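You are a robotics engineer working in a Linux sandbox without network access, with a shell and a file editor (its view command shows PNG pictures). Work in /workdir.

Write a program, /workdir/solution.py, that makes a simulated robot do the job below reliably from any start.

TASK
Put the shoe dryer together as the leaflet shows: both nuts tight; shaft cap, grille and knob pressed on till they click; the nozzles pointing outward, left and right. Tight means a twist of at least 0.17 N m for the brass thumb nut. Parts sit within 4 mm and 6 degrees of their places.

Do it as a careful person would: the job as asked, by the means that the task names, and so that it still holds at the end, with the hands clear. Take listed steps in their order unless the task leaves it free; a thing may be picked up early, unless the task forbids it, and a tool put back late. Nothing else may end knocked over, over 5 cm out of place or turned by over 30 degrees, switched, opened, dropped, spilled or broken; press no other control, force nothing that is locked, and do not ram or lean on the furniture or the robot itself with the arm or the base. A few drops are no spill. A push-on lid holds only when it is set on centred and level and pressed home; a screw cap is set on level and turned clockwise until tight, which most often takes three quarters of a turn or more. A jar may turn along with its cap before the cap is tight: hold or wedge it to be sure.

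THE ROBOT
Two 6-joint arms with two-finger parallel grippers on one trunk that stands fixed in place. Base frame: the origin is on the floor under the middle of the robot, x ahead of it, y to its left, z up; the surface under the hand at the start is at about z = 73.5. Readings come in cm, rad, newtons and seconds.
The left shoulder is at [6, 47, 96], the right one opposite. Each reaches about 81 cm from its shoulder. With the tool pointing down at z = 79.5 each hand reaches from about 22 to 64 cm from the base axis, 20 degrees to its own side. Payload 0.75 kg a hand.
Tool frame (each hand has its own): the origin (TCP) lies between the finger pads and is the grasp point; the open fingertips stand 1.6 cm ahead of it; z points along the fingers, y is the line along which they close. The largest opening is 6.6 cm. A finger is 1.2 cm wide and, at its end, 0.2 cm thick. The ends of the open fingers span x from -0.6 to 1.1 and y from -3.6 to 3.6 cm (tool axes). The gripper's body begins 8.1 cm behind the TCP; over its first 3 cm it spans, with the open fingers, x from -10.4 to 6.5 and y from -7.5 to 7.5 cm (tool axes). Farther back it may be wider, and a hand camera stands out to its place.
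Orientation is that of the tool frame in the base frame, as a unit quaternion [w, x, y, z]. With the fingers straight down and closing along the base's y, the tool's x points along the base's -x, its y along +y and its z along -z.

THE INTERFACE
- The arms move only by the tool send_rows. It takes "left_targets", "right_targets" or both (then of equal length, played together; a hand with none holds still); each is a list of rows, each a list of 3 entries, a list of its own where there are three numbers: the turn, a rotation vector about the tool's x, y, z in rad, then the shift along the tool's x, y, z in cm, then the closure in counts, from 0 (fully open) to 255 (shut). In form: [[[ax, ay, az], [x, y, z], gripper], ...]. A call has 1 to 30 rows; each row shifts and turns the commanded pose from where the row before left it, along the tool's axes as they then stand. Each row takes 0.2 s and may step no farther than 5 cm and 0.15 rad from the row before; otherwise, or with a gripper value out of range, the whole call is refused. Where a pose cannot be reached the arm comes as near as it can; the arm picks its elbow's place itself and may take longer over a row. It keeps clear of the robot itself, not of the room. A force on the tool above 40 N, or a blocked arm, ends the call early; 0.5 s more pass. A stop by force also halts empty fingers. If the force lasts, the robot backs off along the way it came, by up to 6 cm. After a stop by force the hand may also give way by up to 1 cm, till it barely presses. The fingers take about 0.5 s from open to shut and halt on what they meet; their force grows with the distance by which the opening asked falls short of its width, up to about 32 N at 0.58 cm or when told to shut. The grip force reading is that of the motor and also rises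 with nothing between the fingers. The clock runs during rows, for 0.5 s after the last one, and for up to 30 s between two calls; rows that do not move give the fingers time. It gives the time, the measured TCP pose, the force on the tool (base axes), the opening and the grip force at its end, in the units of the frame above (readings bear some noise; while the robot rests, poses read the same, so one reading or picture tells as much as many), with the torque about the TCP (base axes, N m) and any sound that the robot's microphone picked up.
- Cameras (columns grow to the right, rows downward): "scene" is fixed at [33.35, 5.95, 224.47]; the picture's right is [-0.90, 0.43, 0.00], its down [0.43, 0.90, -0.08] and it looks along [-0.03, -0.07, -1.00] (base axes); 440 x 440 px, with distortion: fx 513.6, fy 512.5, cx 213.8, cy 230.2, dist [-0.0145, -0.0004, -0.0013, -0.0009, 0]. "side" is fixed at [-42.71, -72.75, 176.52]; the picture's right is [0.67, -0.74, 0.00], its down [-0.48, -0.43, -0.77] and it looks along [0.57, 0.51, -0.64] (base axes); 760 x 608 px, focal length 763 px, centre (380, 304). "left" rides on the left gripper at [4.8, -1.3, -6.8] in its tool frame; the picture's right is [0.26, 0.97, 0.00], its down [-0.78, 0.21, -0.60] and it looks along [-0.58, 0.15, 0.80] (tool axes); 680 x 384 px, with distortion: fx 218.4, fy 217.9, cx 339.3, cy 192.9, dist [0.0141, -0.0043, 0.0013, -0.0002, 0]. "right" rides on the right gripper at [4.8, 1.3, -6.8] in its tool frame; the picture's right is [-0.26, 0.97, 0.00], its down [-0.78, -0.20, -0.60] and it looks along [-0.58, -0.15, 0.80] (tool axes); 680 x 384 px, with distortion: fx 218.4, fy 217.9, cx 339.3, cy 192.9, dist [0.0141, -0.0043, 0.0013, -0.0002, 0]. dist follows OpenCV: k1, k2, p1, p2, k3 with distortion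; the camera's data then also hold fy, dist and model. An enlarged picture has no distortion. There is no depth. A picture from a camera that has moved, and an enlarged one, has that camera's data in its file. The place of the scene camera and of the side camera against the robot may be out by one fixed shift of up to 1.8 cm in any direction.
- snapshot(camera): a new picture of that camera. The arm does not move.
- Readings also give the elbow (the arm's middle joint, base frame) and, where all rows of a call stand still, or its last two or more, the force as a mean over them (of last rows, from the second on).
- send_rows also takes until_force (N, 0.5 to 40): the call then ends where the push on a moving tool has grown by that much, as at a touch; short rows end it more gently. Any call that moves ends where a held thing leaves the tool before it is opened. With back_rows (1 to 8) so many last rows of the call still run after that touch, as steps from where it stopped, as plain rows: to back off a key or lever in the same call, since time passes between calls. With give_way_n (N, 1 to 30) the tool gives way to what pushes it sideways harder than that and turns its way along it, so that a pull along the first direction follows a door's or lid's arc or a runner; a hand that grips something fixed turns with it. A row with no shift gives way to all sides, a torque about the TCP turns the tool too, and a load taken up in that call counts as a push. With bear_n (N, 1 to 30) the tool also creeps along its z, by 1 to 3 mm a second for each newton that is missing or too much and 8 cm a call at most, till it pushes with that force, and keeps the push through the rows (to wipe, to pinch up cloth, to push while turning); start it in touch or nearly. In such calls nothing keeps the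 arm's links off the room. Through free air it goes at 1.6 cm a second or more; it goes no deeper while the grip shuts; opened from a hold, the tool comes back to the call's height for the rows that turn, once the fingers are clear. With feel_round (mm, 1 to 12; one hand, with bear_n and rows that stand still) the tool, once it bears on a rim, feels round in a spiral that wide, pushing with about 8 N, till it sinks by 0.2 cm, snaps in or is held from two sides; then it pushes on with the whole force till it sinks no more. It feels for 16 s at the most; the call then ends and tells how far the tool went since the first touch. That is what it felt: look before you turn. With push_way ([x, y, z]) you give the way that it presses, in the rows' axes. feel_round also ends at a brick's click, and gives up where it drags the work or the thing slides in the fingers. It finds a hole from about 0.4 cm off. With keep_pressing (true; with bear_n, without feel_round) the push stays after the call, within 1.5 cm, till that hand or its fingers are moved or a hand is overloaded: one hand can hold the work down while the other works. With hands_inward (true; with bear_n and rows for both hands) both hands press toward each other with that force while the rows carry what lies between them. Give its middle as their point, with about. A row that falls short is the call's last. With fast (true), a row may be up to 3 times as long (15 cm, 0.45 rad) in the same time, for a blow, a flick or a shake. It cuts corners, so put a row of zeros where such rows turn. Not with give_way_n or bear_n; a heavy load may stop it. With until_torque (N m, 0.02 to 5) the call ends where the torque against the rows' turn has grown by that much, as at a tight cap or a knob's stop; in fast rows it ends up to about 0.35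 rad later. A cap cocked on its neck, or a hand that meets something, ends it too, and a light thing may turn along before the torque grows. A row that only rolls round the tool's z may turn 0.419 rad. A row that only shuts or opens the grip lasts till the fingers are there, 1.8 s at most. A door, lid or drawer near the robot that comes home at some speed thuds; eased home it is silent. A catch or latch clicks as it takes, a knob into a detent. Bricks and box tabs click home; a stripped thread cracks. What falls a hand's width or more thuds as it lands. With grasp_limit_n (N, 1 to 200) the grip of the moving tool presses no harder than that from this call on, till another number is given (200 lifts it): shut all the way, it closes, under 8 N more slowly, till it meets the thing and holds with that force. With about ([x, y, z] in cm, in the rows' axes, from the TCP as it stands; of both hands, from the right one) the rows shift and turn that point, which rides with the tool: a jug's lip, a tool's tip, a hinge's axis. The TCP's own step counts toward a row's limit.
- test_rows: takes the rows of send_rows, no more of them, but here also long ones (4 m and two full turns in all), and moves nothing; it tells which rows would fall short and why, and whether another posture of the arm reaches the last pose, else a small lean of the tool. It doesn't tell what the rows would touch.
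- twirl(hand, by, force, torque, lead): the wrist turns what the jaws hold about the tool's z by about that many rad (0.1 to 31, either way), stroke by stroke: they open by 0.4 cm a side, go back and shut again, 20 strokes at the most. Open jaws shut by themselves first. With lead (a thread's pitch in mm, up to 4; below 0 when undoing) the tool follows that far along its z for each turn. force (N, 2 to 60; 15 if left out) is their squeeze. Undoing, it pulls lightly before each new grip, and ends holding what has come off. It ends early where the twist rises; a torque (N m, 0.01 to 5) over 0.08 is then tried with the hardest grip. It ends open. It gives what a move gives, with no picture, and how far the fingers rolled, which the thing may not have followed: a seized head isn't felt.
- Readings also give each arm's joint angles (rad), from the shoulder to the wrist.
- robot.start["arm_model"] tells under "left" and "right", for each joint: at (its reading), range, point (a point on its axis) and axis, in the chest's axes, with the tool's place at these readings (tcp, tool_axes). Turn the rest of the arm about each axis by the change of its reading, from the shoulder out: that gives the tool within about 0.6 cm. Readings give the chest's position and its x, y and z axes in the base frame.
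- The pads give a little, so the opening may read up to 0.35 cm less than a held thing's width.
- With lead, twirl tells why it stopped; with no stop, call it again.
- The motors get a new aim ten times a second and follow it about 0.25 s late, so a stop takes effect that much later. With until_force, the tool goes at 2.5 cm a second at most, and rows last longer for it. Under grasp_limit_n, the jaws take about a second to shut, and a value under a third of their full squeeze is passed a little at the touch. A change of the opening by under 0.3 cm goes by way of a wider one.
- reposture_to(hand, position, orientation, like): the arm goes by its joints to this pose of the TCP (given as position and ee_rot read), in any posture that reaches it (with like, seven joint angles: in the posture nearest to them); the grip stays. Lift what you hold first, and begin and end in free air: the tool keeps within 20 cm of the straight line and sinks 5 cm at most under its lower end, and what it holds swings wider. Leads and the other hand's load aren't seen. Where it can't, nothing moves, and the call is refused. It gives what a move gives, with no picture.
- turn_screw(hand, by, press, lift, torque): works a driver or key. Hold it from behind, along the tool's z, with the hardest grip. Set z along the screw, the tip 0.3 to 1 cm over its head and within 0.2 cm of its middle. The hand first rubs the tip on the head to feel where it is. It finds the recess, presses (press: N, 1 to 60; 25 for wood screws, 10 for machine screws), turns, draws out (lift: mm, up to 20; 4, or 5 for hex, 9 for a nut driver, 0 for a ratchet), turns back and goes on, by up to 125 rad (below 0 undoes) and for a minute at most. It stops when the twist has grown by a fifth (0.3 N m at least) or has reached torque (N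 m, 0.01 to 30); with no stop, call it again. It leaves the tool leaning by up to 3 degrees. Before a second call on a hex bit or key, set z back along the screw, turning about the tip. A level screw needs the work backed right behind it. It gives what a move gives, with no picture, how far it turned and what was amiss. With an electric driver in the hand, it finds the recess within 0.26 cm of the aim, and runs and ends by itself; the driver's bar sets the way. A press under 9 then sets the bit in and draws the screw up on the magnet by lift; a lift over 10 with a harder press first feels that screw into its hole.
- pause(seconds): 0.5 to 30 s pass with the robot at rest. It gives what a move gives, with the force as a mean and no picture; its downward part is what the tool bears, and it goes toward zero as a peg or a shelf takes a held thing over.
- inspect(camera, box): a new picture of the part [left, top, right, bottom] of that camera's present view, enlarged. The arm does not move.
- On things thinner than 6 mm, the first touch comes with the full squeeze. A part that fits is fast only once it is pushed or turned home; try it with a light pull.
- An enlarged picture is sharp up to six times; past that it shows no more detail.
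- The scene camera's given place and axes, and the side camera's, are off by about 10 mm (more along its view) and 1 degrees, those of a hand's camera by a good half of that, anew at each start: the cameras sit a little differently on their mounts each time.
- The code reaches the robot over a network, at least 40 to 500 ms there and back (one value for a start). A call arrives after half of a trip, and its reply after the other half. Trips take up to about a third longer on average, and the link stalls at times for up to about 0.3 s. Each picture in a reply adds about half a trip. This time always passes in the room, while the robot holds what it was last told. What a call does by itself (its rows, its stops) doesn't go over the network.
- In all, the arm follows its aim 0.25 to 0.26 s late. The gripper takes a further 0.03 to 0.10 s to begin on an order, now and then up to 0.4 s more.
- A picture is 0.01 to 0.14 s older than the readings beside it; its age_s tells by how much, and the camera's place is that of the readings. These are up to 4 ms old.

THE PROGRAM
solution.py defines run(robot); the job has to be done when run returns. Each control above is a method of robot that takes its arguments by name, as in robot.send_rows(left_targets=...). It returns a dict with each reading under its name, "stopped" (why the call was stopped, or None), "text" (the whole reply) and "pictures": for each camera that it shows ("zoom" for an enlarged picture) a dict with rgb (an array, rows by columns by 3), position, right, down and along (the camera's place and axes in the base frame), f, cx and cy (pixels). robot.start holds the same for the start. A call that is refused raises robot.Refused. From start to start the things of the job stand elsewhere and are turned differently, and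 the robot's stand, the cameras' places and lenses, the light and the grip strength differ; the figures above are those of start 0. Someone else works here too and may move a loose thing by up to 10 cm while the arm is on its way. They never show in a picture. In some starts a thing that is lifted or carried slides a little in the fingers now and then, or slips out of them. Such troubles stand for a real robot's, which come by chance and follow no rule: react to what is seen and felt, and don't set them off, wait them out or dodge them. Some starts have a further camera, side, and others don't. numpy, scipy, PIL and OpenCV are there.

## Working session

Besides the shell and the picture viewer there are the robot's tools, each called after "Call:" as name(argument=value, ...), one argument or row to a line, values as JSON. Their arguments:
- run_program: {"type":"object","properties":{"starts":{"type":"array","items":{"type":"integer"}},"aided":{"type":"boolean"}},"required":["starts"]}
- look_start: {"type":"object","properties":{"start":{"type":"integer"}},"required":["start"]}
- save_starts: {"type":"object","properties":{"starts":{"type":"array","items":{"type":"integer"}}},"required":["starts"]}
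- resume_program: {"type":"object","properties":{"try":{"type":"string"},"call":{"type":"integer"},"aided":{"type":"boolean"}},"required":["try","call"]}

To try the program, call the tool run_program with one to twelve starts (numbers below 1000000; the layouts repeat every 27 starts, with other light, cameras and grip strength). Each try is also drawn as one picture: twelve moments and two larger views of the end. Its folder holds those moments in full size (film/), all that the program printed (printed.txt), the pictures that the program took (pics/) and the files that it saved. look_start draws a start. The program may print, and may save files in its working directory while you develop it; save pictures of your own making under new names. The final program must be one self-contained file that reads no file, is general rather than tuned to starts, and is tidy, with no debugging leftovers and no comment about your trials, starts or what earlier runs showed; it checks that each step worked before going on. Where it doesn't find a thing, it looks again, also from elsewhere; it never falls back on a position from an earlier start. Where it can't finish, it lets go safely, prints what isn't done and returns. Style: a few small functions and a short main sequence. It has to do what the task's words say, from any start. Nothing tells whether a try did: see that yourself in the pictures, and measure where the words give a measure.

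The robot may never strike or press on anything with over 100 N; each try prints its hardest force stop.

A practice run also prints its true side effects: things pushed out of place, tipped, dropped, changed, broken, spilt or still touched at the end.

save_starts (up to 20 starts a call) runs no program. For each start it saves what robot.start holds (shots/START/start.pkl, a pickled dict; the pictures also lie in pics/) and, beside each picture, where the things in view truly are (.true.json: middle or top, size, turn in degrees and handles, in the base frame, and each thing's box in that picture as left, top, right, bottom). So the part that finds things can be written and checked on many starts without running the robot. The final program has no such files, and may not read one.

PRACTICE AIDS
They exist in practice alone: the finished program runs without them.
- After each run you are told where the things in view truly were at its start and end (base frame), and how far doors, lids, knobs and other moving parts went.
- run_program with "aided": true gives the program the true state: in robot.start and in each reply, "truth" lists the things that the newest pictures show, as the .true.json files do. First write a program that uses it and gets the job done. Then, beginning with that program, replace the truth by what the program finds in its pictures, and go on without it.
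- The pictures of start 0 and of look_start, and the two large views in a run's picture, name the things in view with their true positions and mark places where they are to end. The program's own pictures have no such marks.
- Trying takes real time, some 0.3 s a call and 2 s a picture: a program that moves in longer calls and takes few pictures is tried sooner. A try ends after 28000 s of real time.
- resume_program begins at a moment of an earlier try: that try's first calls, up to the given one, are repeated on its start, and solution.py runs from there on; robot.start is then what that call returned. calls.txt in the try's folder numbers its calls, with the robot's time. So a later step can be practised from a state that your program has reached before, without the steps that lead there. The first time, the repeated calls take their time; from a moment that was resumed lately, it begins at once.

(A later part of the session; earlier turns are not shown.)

```bash
cd /workdir && cat src/a_geom.py src/b_models.py
```

```text
import collections
import copy
import functools
import itertools
import math
import re

import cv2
import numpy as np
from scipy.interpolate import CubicSpline
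from scipy.spatial import ConvexHull
from scipy.spatial.transform import Rotation

TABLE = 73.5
UP = np.array([0.0, 0.0, 1.0])
DEG = math.pi / 180
inv = np.linalg.inv
norm = np.linalg.norm


# ---------------------------------------------------------------- poses

def pose(place=(0, 0, 0), axes=None):
    T = np.eye(4)
    T[:3, 3] = place
    if axes is not None:
        T[:3, :3] = axes
    return T


def turn(vector):
    return cv2.Rodrigues(np.array(vector, float))[0]


def turn_of(axes):
    return Rotation.from_matrix(axes).as_rotvec()


def cross(a, b):
    return a[..., [1, 2, 0]] * b[..., [2, 0, 1]] - a[..., [2, 0, 1]] * b[..., [1, 2, 0]]


def flat(x, y, z, yaw=0.0):
    return pose((x, y, z), turn((0, 0, yaw)))


def yaw_of(T):
    return math.atan2(T[1, 0] - T[0, 1], T[0, 0] + T[1, 1])


def unit(v):
    return v / np.maximum(norm(v, axis=-1, keepdims=True), 1e-9)


def carry(T, points):
    return np.asarray(points, float) @ T[:3, :3].T + T[:3, 3]


def shifted(T, shift):
    return pose(T[:3, 3] + shift, T[:3, :3])


def raised(T, height):
    """One pose or many, this much higher."""
    return T + pose(height * UP) - np.eye(4)


def nudged(T, step, pivot):
    """T shifted by step[:3] and turned by step[3:] about pivot."""
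    R = turn(step[3:])
    return pose(pivot + step[:3] + R @ (T[:3, 3] - pivot), R @ T[:3, :3])


def offset(T, start, point=(0, 0, 0)):
    """Shift of a body point and turn that lead from start to T."""
    return np.r_[carry(T, point) - carry(start, point), turn_of(T[:3, :3] @ start[:3, :3].T)]


def between(a, b):
    """The shortest turn from direction a to direction b."""
    axis = cross(a, b)
    return turn(unit(axis) * math.atan2(norm(axis), np.dot(a, b)))


def angle_between(a, b):
    return math.atan2(norm(cross(a, b)), np.dot(a, b))


# ---------------------------------------------------------------- shapes

class Hull:
    """A convex solid."""

    def __init__(self, corners, planes=None):
        if planes is None:
            hull = ConvexHull(corners)
            corners = hull.points[hull.vertices]
            planes = np.unique(hull.equations.round(5), axis=0)
        self.corners, self.planes = corners, planes
        self.middle = corners.mean(0)
        self.radius = norm(corners - self.middle, axis=1).max()

    def moved(self, T):
        normals = self.planes[:, :3] @ T[:3, :3].T
        return Hull(carry(T, self.corners), np.c_[normals, self.planes[:, 3] - normals @ T[:3, 3]])

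    def gap(self, points):
        return (points @ self.planes[:, :3].T + self.planes[:, 3]).max(-1)

    def hides(self, points, eye, skin=0.04):
        rays = eye - points
        along = np.clip(((self.middle - points) * rays).sum(1) / (rays * rays).sum(1), 0, 1)
        hidden = norm(points + along[:, None] * rays - self.middle, axis=1) < self.radius
        if hidden.any():
            height = points[hidden] @ self.planes[:, :3].T + self.planes[:, 3] + skin
            rate = rays[hidden] @ self.planes[:, :3].T
            cut = -height / np.where(abs(rate) < 1e-9, 1e-9, rate)
            enter = np.where(rate < 0, cut, 0).max(1)
            hidden[hidden] = np.maximum(enter, 0) < np.where(rate >= 0, cut, 1).min(1)
        return hidden


class Shape:
    """What a thing shows: sharp edges (point, tangent, shade), round sections whose
    outline depends on the view (centre, axis, shade, radius, taper) and solid hulls.
    Shade is 1 where the inner (left) side is the lighter one, -1 the darker, 0 either."""

    def __init__(self, edges=(), sections=(), hulls=()):
        self.edges = np.reshape(edges, (-1, 7))
        self.sections = np.reshape(sections, (-1, 9))
        self.hulls = list(hulls)

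    def __add__(self, other):
        return Shape(np.r_[self.edges, other.edges], np.r_[self.sections, other.sections],
                     self.hulls + other.hulls)

    def moved(self, T):
        def move(rows):
            return np.c_[carry(T, rows[:, :3]), rows[:, 3:6] @ T[:3, :3].T, rows[:, 6:]]
        return Shape(move(self.edges), move(self.sections), [h.moved(T) for h in self.hulls])

    def at(self, *places):
        return sum((self.moved(flat(*p)) for p in places), Shape())

    def corners(self):
        return np.concatenate([h.corners for h in self.hulls] or [self.edges[:, :3]])

    def middle(self):
        return (self.corners.min(0) + self.corners.max(0)) / 2

    def radius(self):
        return norm(self.corners - self.middle, axis=1).max()

    def body(self):
        """Points spread through the inside."""
        points = np.random.default_rng(0).uniform(self.corners.min(0), self.corners.max(0), (1000, 3))
        return points[np.min([h.gap(points) for h in self.hulls], 0) < -0.08][:40]

    def contours(self, eye):
        """Points and tangents of all edges and outlines, as seen from eye."""
        centre, axis, shade, radius, taper = np.split(self.sections, [3, 6, 7, 8], axis=1)
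        rise = ((eye - centre) * axis).sum(1, keepdims=True)
        across = eye - centre - rise * axis
        cos = (radius + taper * rise) / np.maximum(norm(across, axis=1, keepdims=True), 1e-6)
        sin = np.sqrt(np.clip(1 - cos ** 2, 0, 1))
        rows = [self.edges]
        for side in (-1, 1):
            out = cos * unit(across) + side * sin * cross(axis, unit(across))
            point = centre + radius * out
            tangent = unit(cross(eye - point, out - taper * axis))
            rows.append(np.c_[point, tangent, shade][abs(cos[:, 0]) < 0.97])
        return np.concatenate(rows)


def circle(radius, z, shade=0, count=None):
    a = np.linspace(0, 2 * math.pi, count or 16 + 12 * round(radius * 2), endpoint=False)
    return Shape([(radius * math.cos(t), radius * math.sin(t), z, -math.sin(t), math.cos(t), 0, shade) for t in a])


def path(points, shade=0, spacing=0.25):
    shape = Shape()
    for a, b in itertools.pairwise(np.array(points, float)):
        count = max(1, round(norm(b - a) / spacing))
        shape += Shape([(*(a + (k + 0.5) / count * (b - a)), *unit(b - a), shade) for k in range(count)])
    return shape


def rectangle(x, y, z, shade=0, corner=0.0, spacing=0.25):
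    """The level outline from -x to x and -y to y, its corners rounded."""
    angles = np.linspace(0, math.pi / 2, 4 if corner else 1)
    points = [(a * (x - corner) + corner * math.cos(t), b * (y - corner) + corner * math.sin(t), z)
              for k, (a, b) in enumerate([(1, 1), (-1, 1), (-1, -1), (1, -1)]) for t in angles + k * math.pi / 2]
    return path(points + points[:1], shade, spacing)


def solid(*spans):
    return Shape(hulls=[Hull(np.array(list(itertools.product(*spans)), float))])


def block(x, y, low, high, shade=0, spacing=0.25):
    shape = solid((-x, x), (-y, y), (low, high)) + rectangle(x, y, high, shade, 0, spacing)
    for a, b in itertools.product((-x, x), (-y, y)):
        shape += path([(a, b, low), (a, b, high)], 0, spacing)
    return shape


def cone(r0, z0, r1, z1, shade=0, spacing=0.2):
    count = max(1, round((z1 - z0) / spacing))
    steps = (np.arange(count) + 0.5) / count
    sections = [(0, 0, z0 + s * (z1 - z0), 0, 0, 1, shade, r0 + s * (r1 - r0), (r1 - r0) / (z1 - z0)) for s in steps]
    corners = np.r_[circle(r0, z0, 0, 14).edges, circle(r1, z1, 0, 14).edges][:, :3]
    return Shape(sections=sections, hulls=[Hull(corners)])


def rod(radius, low, high, shade=0, spacing=0.2):
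    return cone(radius, low, radius, high, shade, spacing)


def ring(inner, outer, z):
    """A level ring that is lighter than what lies beside it."""
    return circle(inner, z, -1) + circle(outer, z, 1)


def bead(edges, radius, shade=0):
    """A rounded edge whose middle line runs along the given edges."""
    rows = edges.edges
    return Shape(sections=np.c_[rows[:, :6], np.tile((shade, radius, 0), (len(rows), 1))])


def horn(knots, count=28):
    """A bent pipe through the knots (x, z, radius); also the pose of its mouth."""
    curve = CubicSpline(np.linspace(0, 1, len(knots)), knots)
    steps = np.linspace(0, 1, count + 1)
    sections, frames = [], []
    for (x, z, r), (dx, dz, dr) in zip(curve(steps), curve(steps, 1)):
        frames.append(pose((x, 0, z), turn((0, math.atan2(dx, dz), 0))))
        sections.append((x, 0, z, *frames[-1][:3, 2], 0, r, dr / math.hypot(dx, dz)))
    rims = [circle(s[7] - 0.02, 0, 0, 12).moved(T).edges[:, :3] for s, T in zip(sections, frames)]
    hulls = [Hull(np.r_[a, b]) for a, b in itertools.pairwise(rims[::4])]
    return Shape(sections=sections, hulls=hulls), frames[-1]


# ---------------------------------------------------------------- the parts (cm, origin under the middle)

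FEET, RIM, DECK, SPIGOT = 0.2, 6.0, 6.4, 2.2
RINGS = [(9.2, 0), (-9.2, 0)]
GUIDES = [(4.2, 0), (-4.2, 0)]
STUDS = [(0, 5.6), (0, -5.6)]
TIMER = (5.2, -5.2)
SPIGOTS = [(10.2, 4.0), (-10.2, 4.0), (10.2, -4.0), (-10.2, -4.0)]
PEGS = [(x, 0) for x in (-10.65, -3.55, 3.55, 10.65)]
MARKS = {"housing": block(1.49, 1.28, 0.4, 5.12, 1, 0.3).at((5.22, -5.3, 0)),
         "lid": circle(0.435, 0.4, -1).at((*TIMER, 0)), "nut": circle(0.32, 1.56, -1, 30)}
PLATFORM = solid((-20, 17.5), (-61, 61), (76.8, 84.2)) + rod(9, 84.2, 100).at((6, 47, 0), (6, -47, 0))


def at_height(spots, z):
    return [(x, y, z) for x, y in spots]


def pin(radius, low, high, face, shade):
    return rod(radius, low, high - 0.2, shade) + circle(face, high, 1)


def box_shape():
    """The outside of the housing."""
    shape = rectangle(13.35, 7.45, 0.1, -1, 0.9, 0.5) + solid((-13.2, 13.2), (-7.2, 7.2), (0, 0.4))
    for k in (-1, 1):
        shape += solid((-13.0, 13.0), (k * 7.1, k * 7.5), (0.2, 5.85))
        shape += solid((k * 13.1, k * 13.5), (-7.0, 7.0), (0.2, 5.85))
    return shape


def pins_shape():
    """The studs and the timer's shaft."""
    return (pin(0.24, RIM, 7.85, 0.21, 0).at(*at_height(STUDS, 0))
            + pin(0.295, 5.2, 7.3, 0.21, -1).at((*TIMER, 0)))


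def inside_shape():
    """What the open housing shows."""
    corners = [(0.79, 2.72), (0.79, 3.59), (-0.79, 3.59), (-0.79, 2.72), (-0.49, 2.72), (-0.49, 3.31),
               (0.49, 3.31), (0.49, 2.72), (0.79, 2.72)]
    guide = path(at_height(corners, 3.4), 1) + solid((-0.75, 0.75), (2.75, 3.55), (0.4, 3.3))
    return (bead(rectangle(13.3, 7.28, 5.8, 0, 0.65, 0.4), 0.16)
            + ring(2.09, 2.41, 1.5).at(*at_height(RINGS, 0))
            + guide.at(*[(x, y, 0, a) for x, y in GUIDES for a in (0, math.pi)])
            + circle(2.04, 1.53, 1) + pin(0.29, 1.7, 4.75, 0.19, -1)
            + (rod(0.79, 0.4, RIM, -1, 0.4) + circle(0.79, RIM)).at(*at_height(STUDS, 0))
            + MARKS["housing"])


def lid_shape():
    spigot = (rod(1.3, 0.4, 2.15) + cone(1.3, 2.15, 1.19, 2.6) + ring(0.98, 1.19, 2.6) + circle(1.3, 0.4, -1))
    return (solid((-13.5, 13.5), (-7.5, 7.5), (0, 0.4)) + rectangle(13.5, 7.5, 0.4, 1, 0, 0.4)
            + circle(2.37, 0.4, -1) + circle(0.36, 0.4, -1).at(*at_height(STUDS, 0))
            + MARKS["lid"] + spigot.at(*at_height(SPIGOTS, 0)))


def filter_shape():
    window = (path([(2.8, -0.38, 0.4), (2.8, -0.38, 4.38), (0.2, -0.38, 4.38), (0.2, -0.38, 0.4)], -1, 0.2)
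              + path([(0.2, -0.27, 0.4), (2.8, -0.27, 0.4)], -1))
    half = (window.at((0, 0, 0), (-3, 0, 0)) + path([(-3.17, -0.38, 4.77), (3.17, -0.38, 4.77)], 1)
            + path([(3.18, -0.3, 4.78), (3.18, 0.3, 4.78)], 1, 0.06) + path([(3.18, -0.3, 0.02), (3.18, 0.3, 0.02)], 0, 0.06)
            + path([(3.18, -0.38, 4.7), (3.18, -0.38, 0.02), (-3.18, -0.38, 0.02), (-3.18, -0.38, 4.7)]))
    half += solid((2.8, 3.2), (-0.4, 0.4), (0, 4.8))
    return (half.at((0, 0, 0, 0), (0, 0, 0, math.pi)) + solid((-3.2, 3.2), (-0.28, 0.28), (0, 4.8))
            + solid((-3.2, 3.2), (-0.4, 0.4), (4.38, 4.8)))


def grille_shape():
    rings = sum((circle(r, 1.17) for r in (2.19, 1.8, 1.59, 1.2, 0.99, 0.6)), Shape())
    return rod(2.8, 0.28, 1.17) + circle(2.8, 0.28) + circle(2.8, 1.17) + rod(2.3, 0, 0.28) + rings


def tube_shape(height):
    shoulder = height - SPIGOT
    return (rod(1.7, 0, shoulder - 0.04, -1) + circle(1.71, 0, -1) + circle(1.68, shoulder - 0.04)
            + rod(1.3, shoulder, height - 0.3) + cone(1.3, height - 0.3, 1.15, height)
            + circle(1.15, height) + circle(1.0, height, -1))


def nozzle_shape():
    pipe, mouth = horn([(0.03, 2.4, 1.76), (0.215, 4.1, 1.56), (1.12, 5.165, 1.484),
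                        (2.67, 5.93, 1.287), (4.22, 6.47, 1.05)])
    opening = circle(0.845, 0.03, -1, 44) + circle(0.97, 0.03, 0, 24)
    return pipe + opening.moved(mouth) + rod(1.7, 0, 2.4) + circle(1.7, 0) + circle(1.4, 0)


SHAPES = {
    "housing": box_shape() + pins_shape() + inside_shape(),
    "closed housing": box_shape() + pins_shape() + lid_shape().at((0, 0, RIM)),
    "lid": lid_shape(),
    "fan": (Shape(hulls=rod(2.7, 0, 2.2).hulls) + ring(2.09, 2.7, 2.2) + ring(0.35, 0.7, 2.2)
            + circle(2.68, 0) + circle(2.7, 2.0, 1)),
    "cap": (rod(0.7, 0, 1.2, 0, 0.1) + circle(0.7, 0, 0, 40) + circle(0.7, 1.2, 0, 40)
            + cone(0.7, 1.2, 0.37, 1.5) + circle(0.37, 1.5, 1, 30)),
    "filter": filter_shape(),
    "pot": rod(2.0, 0, 4.0) + circle(1.99, 0.05) + bead(circle(1.8, 3.97), 0.2) + Shape(hulls=rod(1.85, 4, 4.2).hulls),
    "nut": (rod(1.19, 0.66, 1.56, 0, 0.1) + circle(1.19, 0.66, 0, 50) + circle(1.17, 1.56, 0, 70) + MARKS["nut"]
            + Shape(hulls=rod(0.55, 0, 0.66).hulls)),
    "grille": grille_shape(),
    "knob": rod(1.2, 0, 1.35, 0, 0.1) + circle(1.19, 0, 0, 50) + circle(1.14, 1.46, 1, 70),
    "long tube": tube_shape(14.2),
    "short tube": tube_shape(8.2),
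    "nozzle": nozzle_shape(),
    "rack": block(12.6, 2.4, 0, 0.8, 1, 0.4) + (rod(1.1, 0.8, 2.0) + circle(1.1, 2.0)).at(*at_height(PEGS, 0)),
    "stand": block(2.7, 3.8, 0, 2.4),
}


def finger_edges(width):
    """The fingers' outline as the hand camera sees it, in the tool frame."""
    shape = Shape()
    for k in (-1, 1):
        corners = [(1.49, 1.58, -1.5), (0.89, 0.15, 1.6), (0.89, 0, 1.6), (-0.12, 0, 1.6), (-2.09, 0.56, -4)]
        shape += path([(x, k * (width / 2 + y), z) for x, y, z in corners], -k, 0.12)
    return shape


FINGER = np.array([(1.6, -0.15, 0.9, 0, 0.2), (-1.5, -1.25, 1.5, 0.3, 1.6),
                   (-5.5, -2.9, 3.1, 0.7, 3.1), (-8.1, -3, 3, 0.9, 3.1)])
PALM = [((-3, 3), (-8.2, 8.2), (-11, -8)), ((-11, -3), (-2.9, 2.9), (-14.5, -9.6)),
        ((3, 6.7), (-2.7, 2.7), (-11, -6.5)), ((-3.8, 3.8), (-3.8, 3.8), (-24, -11))]
PALM_HULLS = [solid(*spans).hulls[0] for spans in PALM]


def finger_hulls(width, margin=0.0):
    return [Hull(np.array([(x, k * (width / 2 + y), z + margin) for z, x0, x1, y0, y1 in FINGER
                           for x in (x0 - margin, x1 + margin) for y in (y0 - margin, y1 + margin)])) for k in (-1, 1)]


@functools.cache
def hand_points(width):
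    """Points on the skin of the hand, in the tool frame; the fingers come first."""
    points = []
    for z in (1.6, 1.1, 0.5, -0.2, -1, -2, -3.2, -4.5, -6):
        x0, x1, y0, y1 = (np.interp(-z, -FINGER[:, 0], column) for column in FINGER.T[1:])
        points += [(x, k * (width / 2 + y), z) for x in np.linspace(x0, x1, 3) for y in (y0, y1) for k in (-1, 1)]
    for spans in PALM:
        grid = itertools.product(*[np.linspace(a, b, 2 + int((b - a) / 2.8)) for a, b in spans])
        points += [p for p in grid if any(v in span for v, span in zip(p, spans))]
    return np.array(points)
```

```bash
cd /workdir && cat src/c_track.py src/d_chain.py
```

```text
# ---------------------------------------------------------------- fitting shapes to pictures

PAD = 48


class Lens:
    """A pinhole camera at a pose."""

    def __init__(self, picture, camera):
        self.f, self.centre = picture["f"], np.array([picture["cx"], picture["cy"]])
        self.size, self.camera, self.eye = np.array(picture["rgb"].shape[1::-1]), camera, camera[:3, 3]

    def local(self, points):
        return (points - self.camera[:3, 3]) @ self.camera[:3, :3]

    def pixels(self, points):
        p = self.local(points)
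        return self.centre + self.f * p[..., :2] / np.maximum(p[..., 2:], 0.1)

    def inside(self, points, margin=3):
        at = self.pixels(points)
        return ((at > margin) & (at < self.size - 1 - margin)).all(-1) & (self.local(points)[..., 2] > 2)

    def on_level(self, pixels, z):
        """Where the rays of these pixels meet the height z."""
        flat_rays = (np.asarray(pixels, float) - self.centre) / self.f
        rays = flat_rays @ self.camera[:3, :2].T + self.camera[:3, 2]
        return self.camera[:3, 3] + rays * (z - self.camera[2, 3]) / np.minimum(rays[..., 2:], -0.05)


class View(Lens):
    """An undistorted picture, its camera's pose and the solids that block it."""

    def __init__(self, picture, camera, blockers=()):
        super().__init__(picture, camera)
        self.rgb, self.blockers, self.maps = np.ascontiguousarray(picture["rgb"]), list(blockers), {}
        light = cv2.GaussianBlur(np.log(self.rgb.astype(np.float32) + 20), (0, 0), 0.9)
        gx, gy = (cv2.Sobel(light, -1, a, 1 - a, scale=1 / 8) for a in (1, 0))
        mean = np.full((1, 3), 1 / 3)
        self.tensor = cv2.merge([cv2.transform(g, mean) for g in (gx * gx, gx * gy, gy * gy)])
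        self.slope = cv2.merge([cv2.transform(g, mean) for g in (gx, gy)])
        self.faint = max(0.018, 3.0 * math.sqrt(np.median(self.tensor[::4, ::4, 0])))

    def free(self, points):
        seen = self.inside(points)
        if seen.any():
            aim = unit(points[seen].mean(0) - self.eye)
            spread = math.acos(min(1, (unit(points[seen] - self.eye) @ aim).min()))
            for hull in self.blockers:
                way = hull.middle - self.eye
                far = math.sqrt(way @ way)
                if far < hull.radius or math.acos(min(1, way @ aim / far)) < spread + math.asin(hull.radius / far):
                    seen[seen] = ~hull.hides(points[seen], self.eye)
        return seen

    def visible(self, shape, T, most=1200):
        """The contour samples of the shape at T (in its own frame) that this view shows."""
        eye = carry(inv(T), self.camera[:3, 3])
        rows = shape.contours(eye)
        rows = rows[self.free(carry(T, rows[:, :3]))]
        rows = rows[abs((unit(rows[:, :3] - eye) * rows[:, 3:6]).sum(1)) < 0.996]
        rows = rows[np.linspace(0, len(rows) - 1, min(len(rows), most)).astype(int)]
        for hull in shape.hulls:
            rows = rows[~hull.hides(rows[:, :3], eye)]
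        return rows

    def project(self, rows, T):
        points = carry(T, rows[:, :3])
        at = self.pixels(points)
        along = unit(self.pixels(points + 0.01 * rows[:, 3:6] @ T[:3, :3].T) - at)
        return points, at, np.c_[-along[:, 1], along[:, 0]]

    def sample(self, image, at):
        at = at.astype(np.float32)
        return cv2.remap(image, at[..., 0], at[..., 1], cv2.INTER_LINEAR)

    def contrast(self, tensor, nx, ny):
        """Edge contrast across the normal (nx, ny), less that along it."""
        across = nx * nx * tensor[..., 0] + 2 * nx * ny * tensor[..., 1] + ny * ny * tensor[..., 2]
        along = tensor[..., 0] + tensor[..., 2] - across
        return np.sqrt(np.maximum(across - 3 * along, 0))

    def nearest_edges(self, at, normals, shades, reach):
        """Per sample: the signed distance to the likeliest edge, and its strength."""
        steps = np.arange(-reach - 1, reach + 2)
        spots = at[:, None] + steps[:, None] * normals[:, None]
        along = 1.5 * np.c_[normals[:, 1], -normals[:, 0]][:, None]
        tensor = sum(self.sample(self.tensor, spots + k * along) for k in (-1, 0, 1)) / 3
        c = self.contrast(tensor, normals[:, :1], normals[:, 1:])
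        left, mid, right = c[:, :-2], c[:, 1:-1], c[:, 2:]
        rise = (self.sample(self.slope, spots[:, 1:-1]) * normals[:, None]).sum(2) * shades[:, None]
        strength = (mid / (mid + 0.5 * self.faint)) ** 2 * ((mid > left) & (mid >= right) & (rise <= 0))
        best = np.arange(len(at)), (strength * np.exp(-(steps[1:-1] / (1.3 * reach)) ** 2)).argmax(1)
        fine = 0.5 * (left - right)[best] / np.minimum((left - 2 * mid + right)[best], -1e-9)
        return steps[1:-1][best[1]] + np.clip(fine, -0.5, 0.5), strength[best]

    def edge_maps(self, cell):
        """Coarse, padded maps of edge strength for eight directions."""
        if cell not in self.maps:
            maps = []
            for a in np.arange(8) * math.pi / 8:
                c = self.contrast(self.tensor, math.cos(a), math.sin(a))
                c = cv2.dilate(c * c / (c * c + 2 * self.faint ** 2), np.ones((cell + 1, cell + 1)))
                maps.append(np.pad(cv2.GaussianBlur(c[cell // 2::cell, cell // 2::cell], (0, 0), 0.6), PAD))
            self.maps[cell] = maps
        return self.maps[cell]

    def best_shifts(self, shape, T, reach, count, paint=None):
        """Scores and poses, shifted across the view by up to reach cm, where the edges
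        match best; with a paint mask, also where the body lies on that paint."""
        rows = self.visible(shape, T, 160)
        if len(rows) < 12:
            return []
        points, at, normals = self.project(rows, T)
        scale = self.f / self.local(points)[:, 2].mean()
        cell = int(np.clip(math.sqrt(reach * scale) / 2, 2, 8))
        n = min(math.ceil(reach * scale / cell), PAD - 2)
        maps, bins = self.edge_maps(cell), direction_bins(normals)
        corners = (at // cell).astype(int) + PAD - n
        score = sum(maps[b][v:v + 2 * n + 1, u:u + 2 * n + 1] for b, (u, v) in zip(bins, corners)) / len(at)
        if paint is not None:
            grid = cell * np.stack(np.meshgrid(*[np.arange(-n, n + 1)] * 2), -1).reshape(-1, 2)
            body = self.sample(paint, self.pixels(carry(T, shape.body))[:, None] + grid)
            score *= body.mean(0).reshape(score.shape) ** 0.5
        peaks = np.argwhere(score == cv2.dilate(score, np.ones((5, 5))))
        peaks = peaks[np.argsort(-score[tuple(peaks.T)])[:count]]
        middle = points.mean(0)
        aims = middle + (peaks[:, ::-1] - n) @ self.camera[:3, :2].T * cell / scale
        return [(score[tuple(p)], pose(self.eye, between(middle - self.eye, aim - self.eye)) @ pose(-self.eye) @ T)
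                for p, aim in zip(peaks, aims)]

    def best_slides(self, shape, T, reach):
        """Scores and poses, slid on the table by up to reach cm and turned, where the edges match best."""
        rows, maps, found = self.visible(shape, T, 120), np.array(self.edge_maps(6)), []
        steps = np.arange(-reach, reach + 0.1, 0.4)
        shifts = np.stack(np.meshgrid(steps, steps, [0]), -1).reshape(-1, 3)
        for yaw in np.arange(-2.5 * reach, 2.5 * reach + 1, 2.5) * DEG if len(rows) > 12 else []:
            S = T @ flat(0, 0, 0, yaw)
            points, _, normals = self.project(rows, S)
            at = np.clip(self.pixels(points + shifts[:, None]) // 6, -1, self.size // 6 + 1).astype(int) + PAD
            score = maps[direction_bins(normals), at[..., 1], at[..., 0]].mean(1)
            found += [(score[k], shifted(S, shifts[k])) for k in np.argsort(-score)[:12]]
        return found


def direction_bins(normals):
    return np.round(np.arctan2(normals[:, 1], normals[:, 0]) * 8 / math.pi).astype(int) % 8


def distinct(guesses, count):
    """The best of these scored poses, without near repeats."""
    kept = []
    for score, T in sorted(guesses, key=lambda guess: -guess[0]):
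        if len(kept) < count and all(norm(T[:3, 3] - S[:3, 3]) > 0.6 or norm(T[:3, :3] - S[:3, :3]) > 0.3 for _, S in kept):
            kept.append((score, T))
    return kept


class Fit:
    """A fitted pose, the share of its edges that were found, and its covariance about the middle."""

    def __init__(self, T, score=0.0, count=0, cover=np.eye(6) * 99, middle=(0, 0, 0)):
        self.T, self.score, self.count, self.cover, self.middle = T, score, count, cover, middle
        self.spread = np.sqrt(np.diag(cover))


def doubt(shift, tilt, axes=np.eye(3)):
    """Information matrix for a pose known to shift (cm) and tilt (degrees) along axes."""
    sigma = np.r_[np.broadcast_to(shift, 3), np.broadcast_to(tilt, 3) * DEG]
    frame = np.kron(np.eye(2), axes)
    return frame @ np.diag(sigma ** -2.0) @ frame.T


def edge_equations(view, rows, T, pivot, reach):
    points, at, normals = view.project(rows, T)
    miss, strength = view.nearest_edges(at, normals, rows[:, 6], reach)
    p = view.local(points)
    pull = np.c_[normals, -(normals * p[:, :2]).sum(1) / p[:, 2]] * (view.f / p[:, 2:]) @ view.camera[:3, :3].T
    return np.c_[pull, cross(points - pivot, pull)], miss, strength, view.f / p[:, 2]


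def refine(shape, views, T, prior, information, reaches=(9, 6, 4, 3, 2, 2)):
    """Move T till the shape's edges lie on those of the views."""
    middle = shape.middle
    for k, reach in enumerate(reaches):
        if k % 2 == 0:
            seen = [(v, rows) for v in views for rows in [v.visible(shape, T)] if len(rows) > 5]
        if not seen:
            return Fit(T)
        pivot = carry(T, middle)
        parts = [edge_equations(v, rows, T, pivot, reach) for v, rows in seen]
        J, miss, strength, scale = (np.concatenate(p) for p in zip(*parts))
        noise = np.hypot(0.6, 0.012 * scale)
        drift, step = offset(T, prior, middle), np.zeros(6)
        for width in (0.6 * reach, 0.35 * reach, 0.2 * reach):
            weight = strength / (1 + ((miss - J @ step) / np.hypot(width, noise)) ** 2) ** 2
            weight *= 0.15 / (noise ** 2 + 0.01 * reach ** 2)
            H = J.T @ (J * weight[:, None]) + information
            step = np.linalg.solve(H, J.T @ (weight * miss) - information @ drift)
        T = nudged(T, step, pivot)
    score = np.mean(strength * np.exp(-0.5 * ((miss - J @ step) / (1.6 * noise)) ** 2))
    return Fit(T, score, len(miss), inv(H), middle)


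def locate(shape, views, prior, information, reach=0.0, tries=3):
    """The best fit within about reach cm of the prior pose."""
    starts = [prior] + ([T for _, T in views[0].best_shifts(shape, prior, reach, tries)] if reach else [])
    fits = [refine(shape, views, T, prior, information) for T in starts]
    most = max(f.count for f in fits)
    return max(fits, key=lambda f: f.score * min(1, f.count / (0.6 * most + 1)))


# ---------------------------------------------------------------- kinematics and calibration

SIDES = ("left", "right")
REACH = 59.9
JOINTS_LOW = np.array([-1.9, -1.2, 0, -2.0, 0.18, -2.85])
JOINTS_HIGH = np.array([1.9, 1.205, 2.85, 2.0, 2.08, 2.85])


def about_y(a):
    c, s = math.cos(a), math.sin(a)
    return np.array([[c, 0, s], [0, 1, 0], [-s, 0, c]])


def about_z(a):
    c, s = math.cos(a), math.sin(a)
    return np.array([[c, -s, 0], [s, c, 0], [0, 0, 1]])


def camera_pose(picture):
    u, _, v = np.linalg.svd(np.c_[picture["right"], picture["down"], picture["along"]])
    return pose(picture["position"], u @ v)


def read_pose(reply, side):
    w, x, y, z = reply[side + "_ee_rot"]
    return pose(reply[side + "_position"], Rotation.from_quat([x, y, z, w]).as_matrix())


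class Chain:
    """One arm's geometry, in the angles swing, shoulder, elbow, roll, pitch and spin."""

    def __init__(self, start, side):
        model = start["arm_model"][side]
        _, shoulder, _, elbow, _, wrist, _ = np.array(model["point"])
        self.shoulder = shoulder + start["chest position"]
        self.upper, self.lower, self.hand = norm(elbow - shoulder), norm(wrist - elbow), norm(model["tcp"] - wrist)
        self.bend = angle_between(UP, elbow - shoulder) - model["at"][1]

    def links(self, q):
        """Elbow, wrist and tool pose."""
        swing = about_z(q[0])
        elbow = self.shoulder + self.upper * (swing @ about_y(q[1] + self.bend))[:, 2]
        forearm = swing @ about_y(q[1] + q[2])
        wrist = elbow + self.lower * forearm[:, 2]
        axes = forearm @ about_z(q[3]) @ about_y(q[4]) @ about_z(q[5])
        return elbow, wrist, pose(wrist + self.hand * axes[:, 2], axes)

    def tool(self, q):
        return self.links(q)[2]

    def levers(self, q, point):
        """How a point of the tool moves with each joint."""
        return np.array([carry(self.tool(q + d), point) - carry(self.tool(q), point) for d in np.eye(6) * 1e-5]) / 1e-5

    def wrist(self, T):
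        """Where the wrist is from the shoulder; like joints, it takes one pose or many."""
        return T[..., :3, 3] - self.hand * T[..., :3, 2] - self.shoulder

    def joints(self, T):
        x, y, z = np.moveaxis(self.wrist(T), -1, 0)
        square = x * x + y * y + z * z - self.upper ** 2 - self.lower ** 2
        knee = np.arccos(np.clip(square / (2 * self.upper * self.lower), -1, 1))
        lift = np.arctan2(self.lower * np.sin(knee), self.upper + self.lower * np.cos(knee))
        swing, upper = np.arctan2(y, x), np.arctan2(np.hypot(x, y), z) - lift
        c, s, down, out = np.cos(swing), np.sin(swing), np.cos(upper + knee), np.sin(upper + knee)
        forearm = np.stack([c * down, s * down, -out, -s, c, 0 * c, c * out, s * out, down], -1)
        M = forearm.reshape(*np.shape(c), 3, 3) @ T[..., :3, :3]
        return np.stack([swing, upper - self.bend, knee + self.bend, np.arctan2(M[..., 1, 2], M[..., 0, 2]),
                         np.arccos(np.clip(M[..., 2, 2], -1, 1)), np.arctan2(M[..., 2, 1], -M[..., 2, 0])], -1)

    def forearm(self, T):
        """Points along the underside of the forearm."""
        q = self.joints(T)
        swing, drop = q[..., None, 0], q[..., None, 1] + self.bend
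        elbow = self.upper * np.stack([np.cos(swing) * np.sin(drop), np.sin(swing) * np.sin(drop), np.cos(drop)], -1)
        return self.shoulder - 4 * UP + elbow + np.linspace(0, 1, 7)[:, None] * (self.wrist(T)[..., None, :] - elbow)

    def strain(self, T):
        """How awkward a pose is for the arm: infinite where it is out of reach."""
        q, far = self.joints(T), norm(self.wrist(T), axis=-1)
        room = np.minimum(q - JOINTS_LOW, JOINTS_HIGH - q).min(-1)
        cost = 0.6 * np.maximum(far - 57, 0) + 0.1 * np.maximum(25 - far, 0)
        cost += 6 * np.maximum(0.3 - room, 0) + 60 * np.maximum(0.05 - room, 0)
        return np.where((room > 0) & (far < REACH), cost, np.inf)


class Calibration:
    """A Kalman filter for the joints' errors, the cameras' mounts and the housing's place."""

    SLOTS = {"left": 0, "right": 15, "scene": 30}

    def __init__(self, start):
        self.chains = {side: Chain(start, side) for side in SIDES}
        self.mounts = {name: camera_pose(picture) for name, picture in start["pictures"].items()}
        for side in SIDES:
            self.mounts[side] = inv(read_pose(start, side)) @ self.mounts[side]
        self.forget()

    def forget(self):
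        arm = np.r_[0.6, 0.6, 0.9, np.array([0.7] * 3 + [1.3, 0.7, 0.7, 3.2, 2.5, 4.5, 0.4, 0.5, 0.4]) * DEG]
        fixed = [1.2] * 3 + [1.2 * DEG] * 3
        self.state, self.cover = np.zeros(39), np.diag(np.r_[arm, arm, fixed, 9, 9, 1] ** 2)
        self.cover[[6, 9, 21, 24], [9, 6, 24, 21]] = -0.7 * arm[6] * arm[9]
        self.settled = False

    def errors(self, side, q, state=None):
        """How far the joints truly lie from their readings: zero errors and sag."""
        x = (self.state if state is None else state)[self.SLOTS[side] + 6:]
        pitch = q[1] + q[2]
        sag = (0, x[6] * math.sin(q[1] + 0.2), x[7] * math.sin(pitch), 0, x[8] * math.sin(pitch + q[4]), 0)
        return x[:6] + sag

    def mount(self, name, state=None):
        x = (self.state if state is None else state)[self.SLOTS[name]:]
        return self.mounts[name] @ pose(x[:3], turn(x[3:6]))

    def camera(self, name, q=None, state=None):
        if name not in SIDES:
            return self.mount(name, state)
        return self.chains[name].tool(q + self.errors(name, q, state)) @ self.mount(name, state)

    def housing(self, state=None):
        x, y, yaw = (self.state if state is None else state)[-3:]
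        return flat(x, y, TABLE + FEET, yaw)

    def doubt_housing(self, shift, yaw, T=None):
        if T is not None:
            self.state[-3:] = *T[:2, 3], yaw_of(T)
        self.cover[-3:, -3:] += np.diag([shift ** 2, shift ** 2, yaw ** 2])

    def update(self, miss, cover, most=np.inf):
        """Take in a measurement whose miss(state) should be zero, unless it is too unlikely."""
        x = self.state.copy()
        for _ in range(2):
            here = miss(x)
            J = np.array([miss(x + d) - here for d in np.eye(len(x)) * 1e-5]).T / 1e-5
            news, spread = J @ (x - self.state) - here, J @ self.cover @ J.T + cover
            surprise = math.sqrt(news @ np.linalg.solve(spread, news))
            gain = self.cover @ J.T @ inv(spread + cover * max(0, surprise - 3.5) ** 2)
            x = self.state + gain @ news
        if surprise < most:
            self.state, self.cover = x, self.cover - gain @ J @ self.cover
        return surprise < most

    def see_housing(self, name, q, view, fit):
        """Take in a sighting of the housing; once all is settled, one that does not fit means that it has slid."""
        def miss(x):
            return offset(self.camera(name, q, x) @ inv(view.camera) @ fit.T, self.housing(x), fit.middle)

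        cover = 4 * fit.cover + inv(doubt(0.04, 0.12))
        if not self.update(miss, cover, 4 if self.settled else np.inf):
            self.doubt_housing(1.0, 3 * DEG)
            self.update(miss, cover)

    def see_fingers(self, side, view, fit):
        seen = inv(view.camera) @ fit.T
        self.update(lambda x: offset(self.mount(side, x) @ seen, np.eye(4), fit.middle),
                    4 * fit.cover + inv(doubt(0.02, 0.15)))
```

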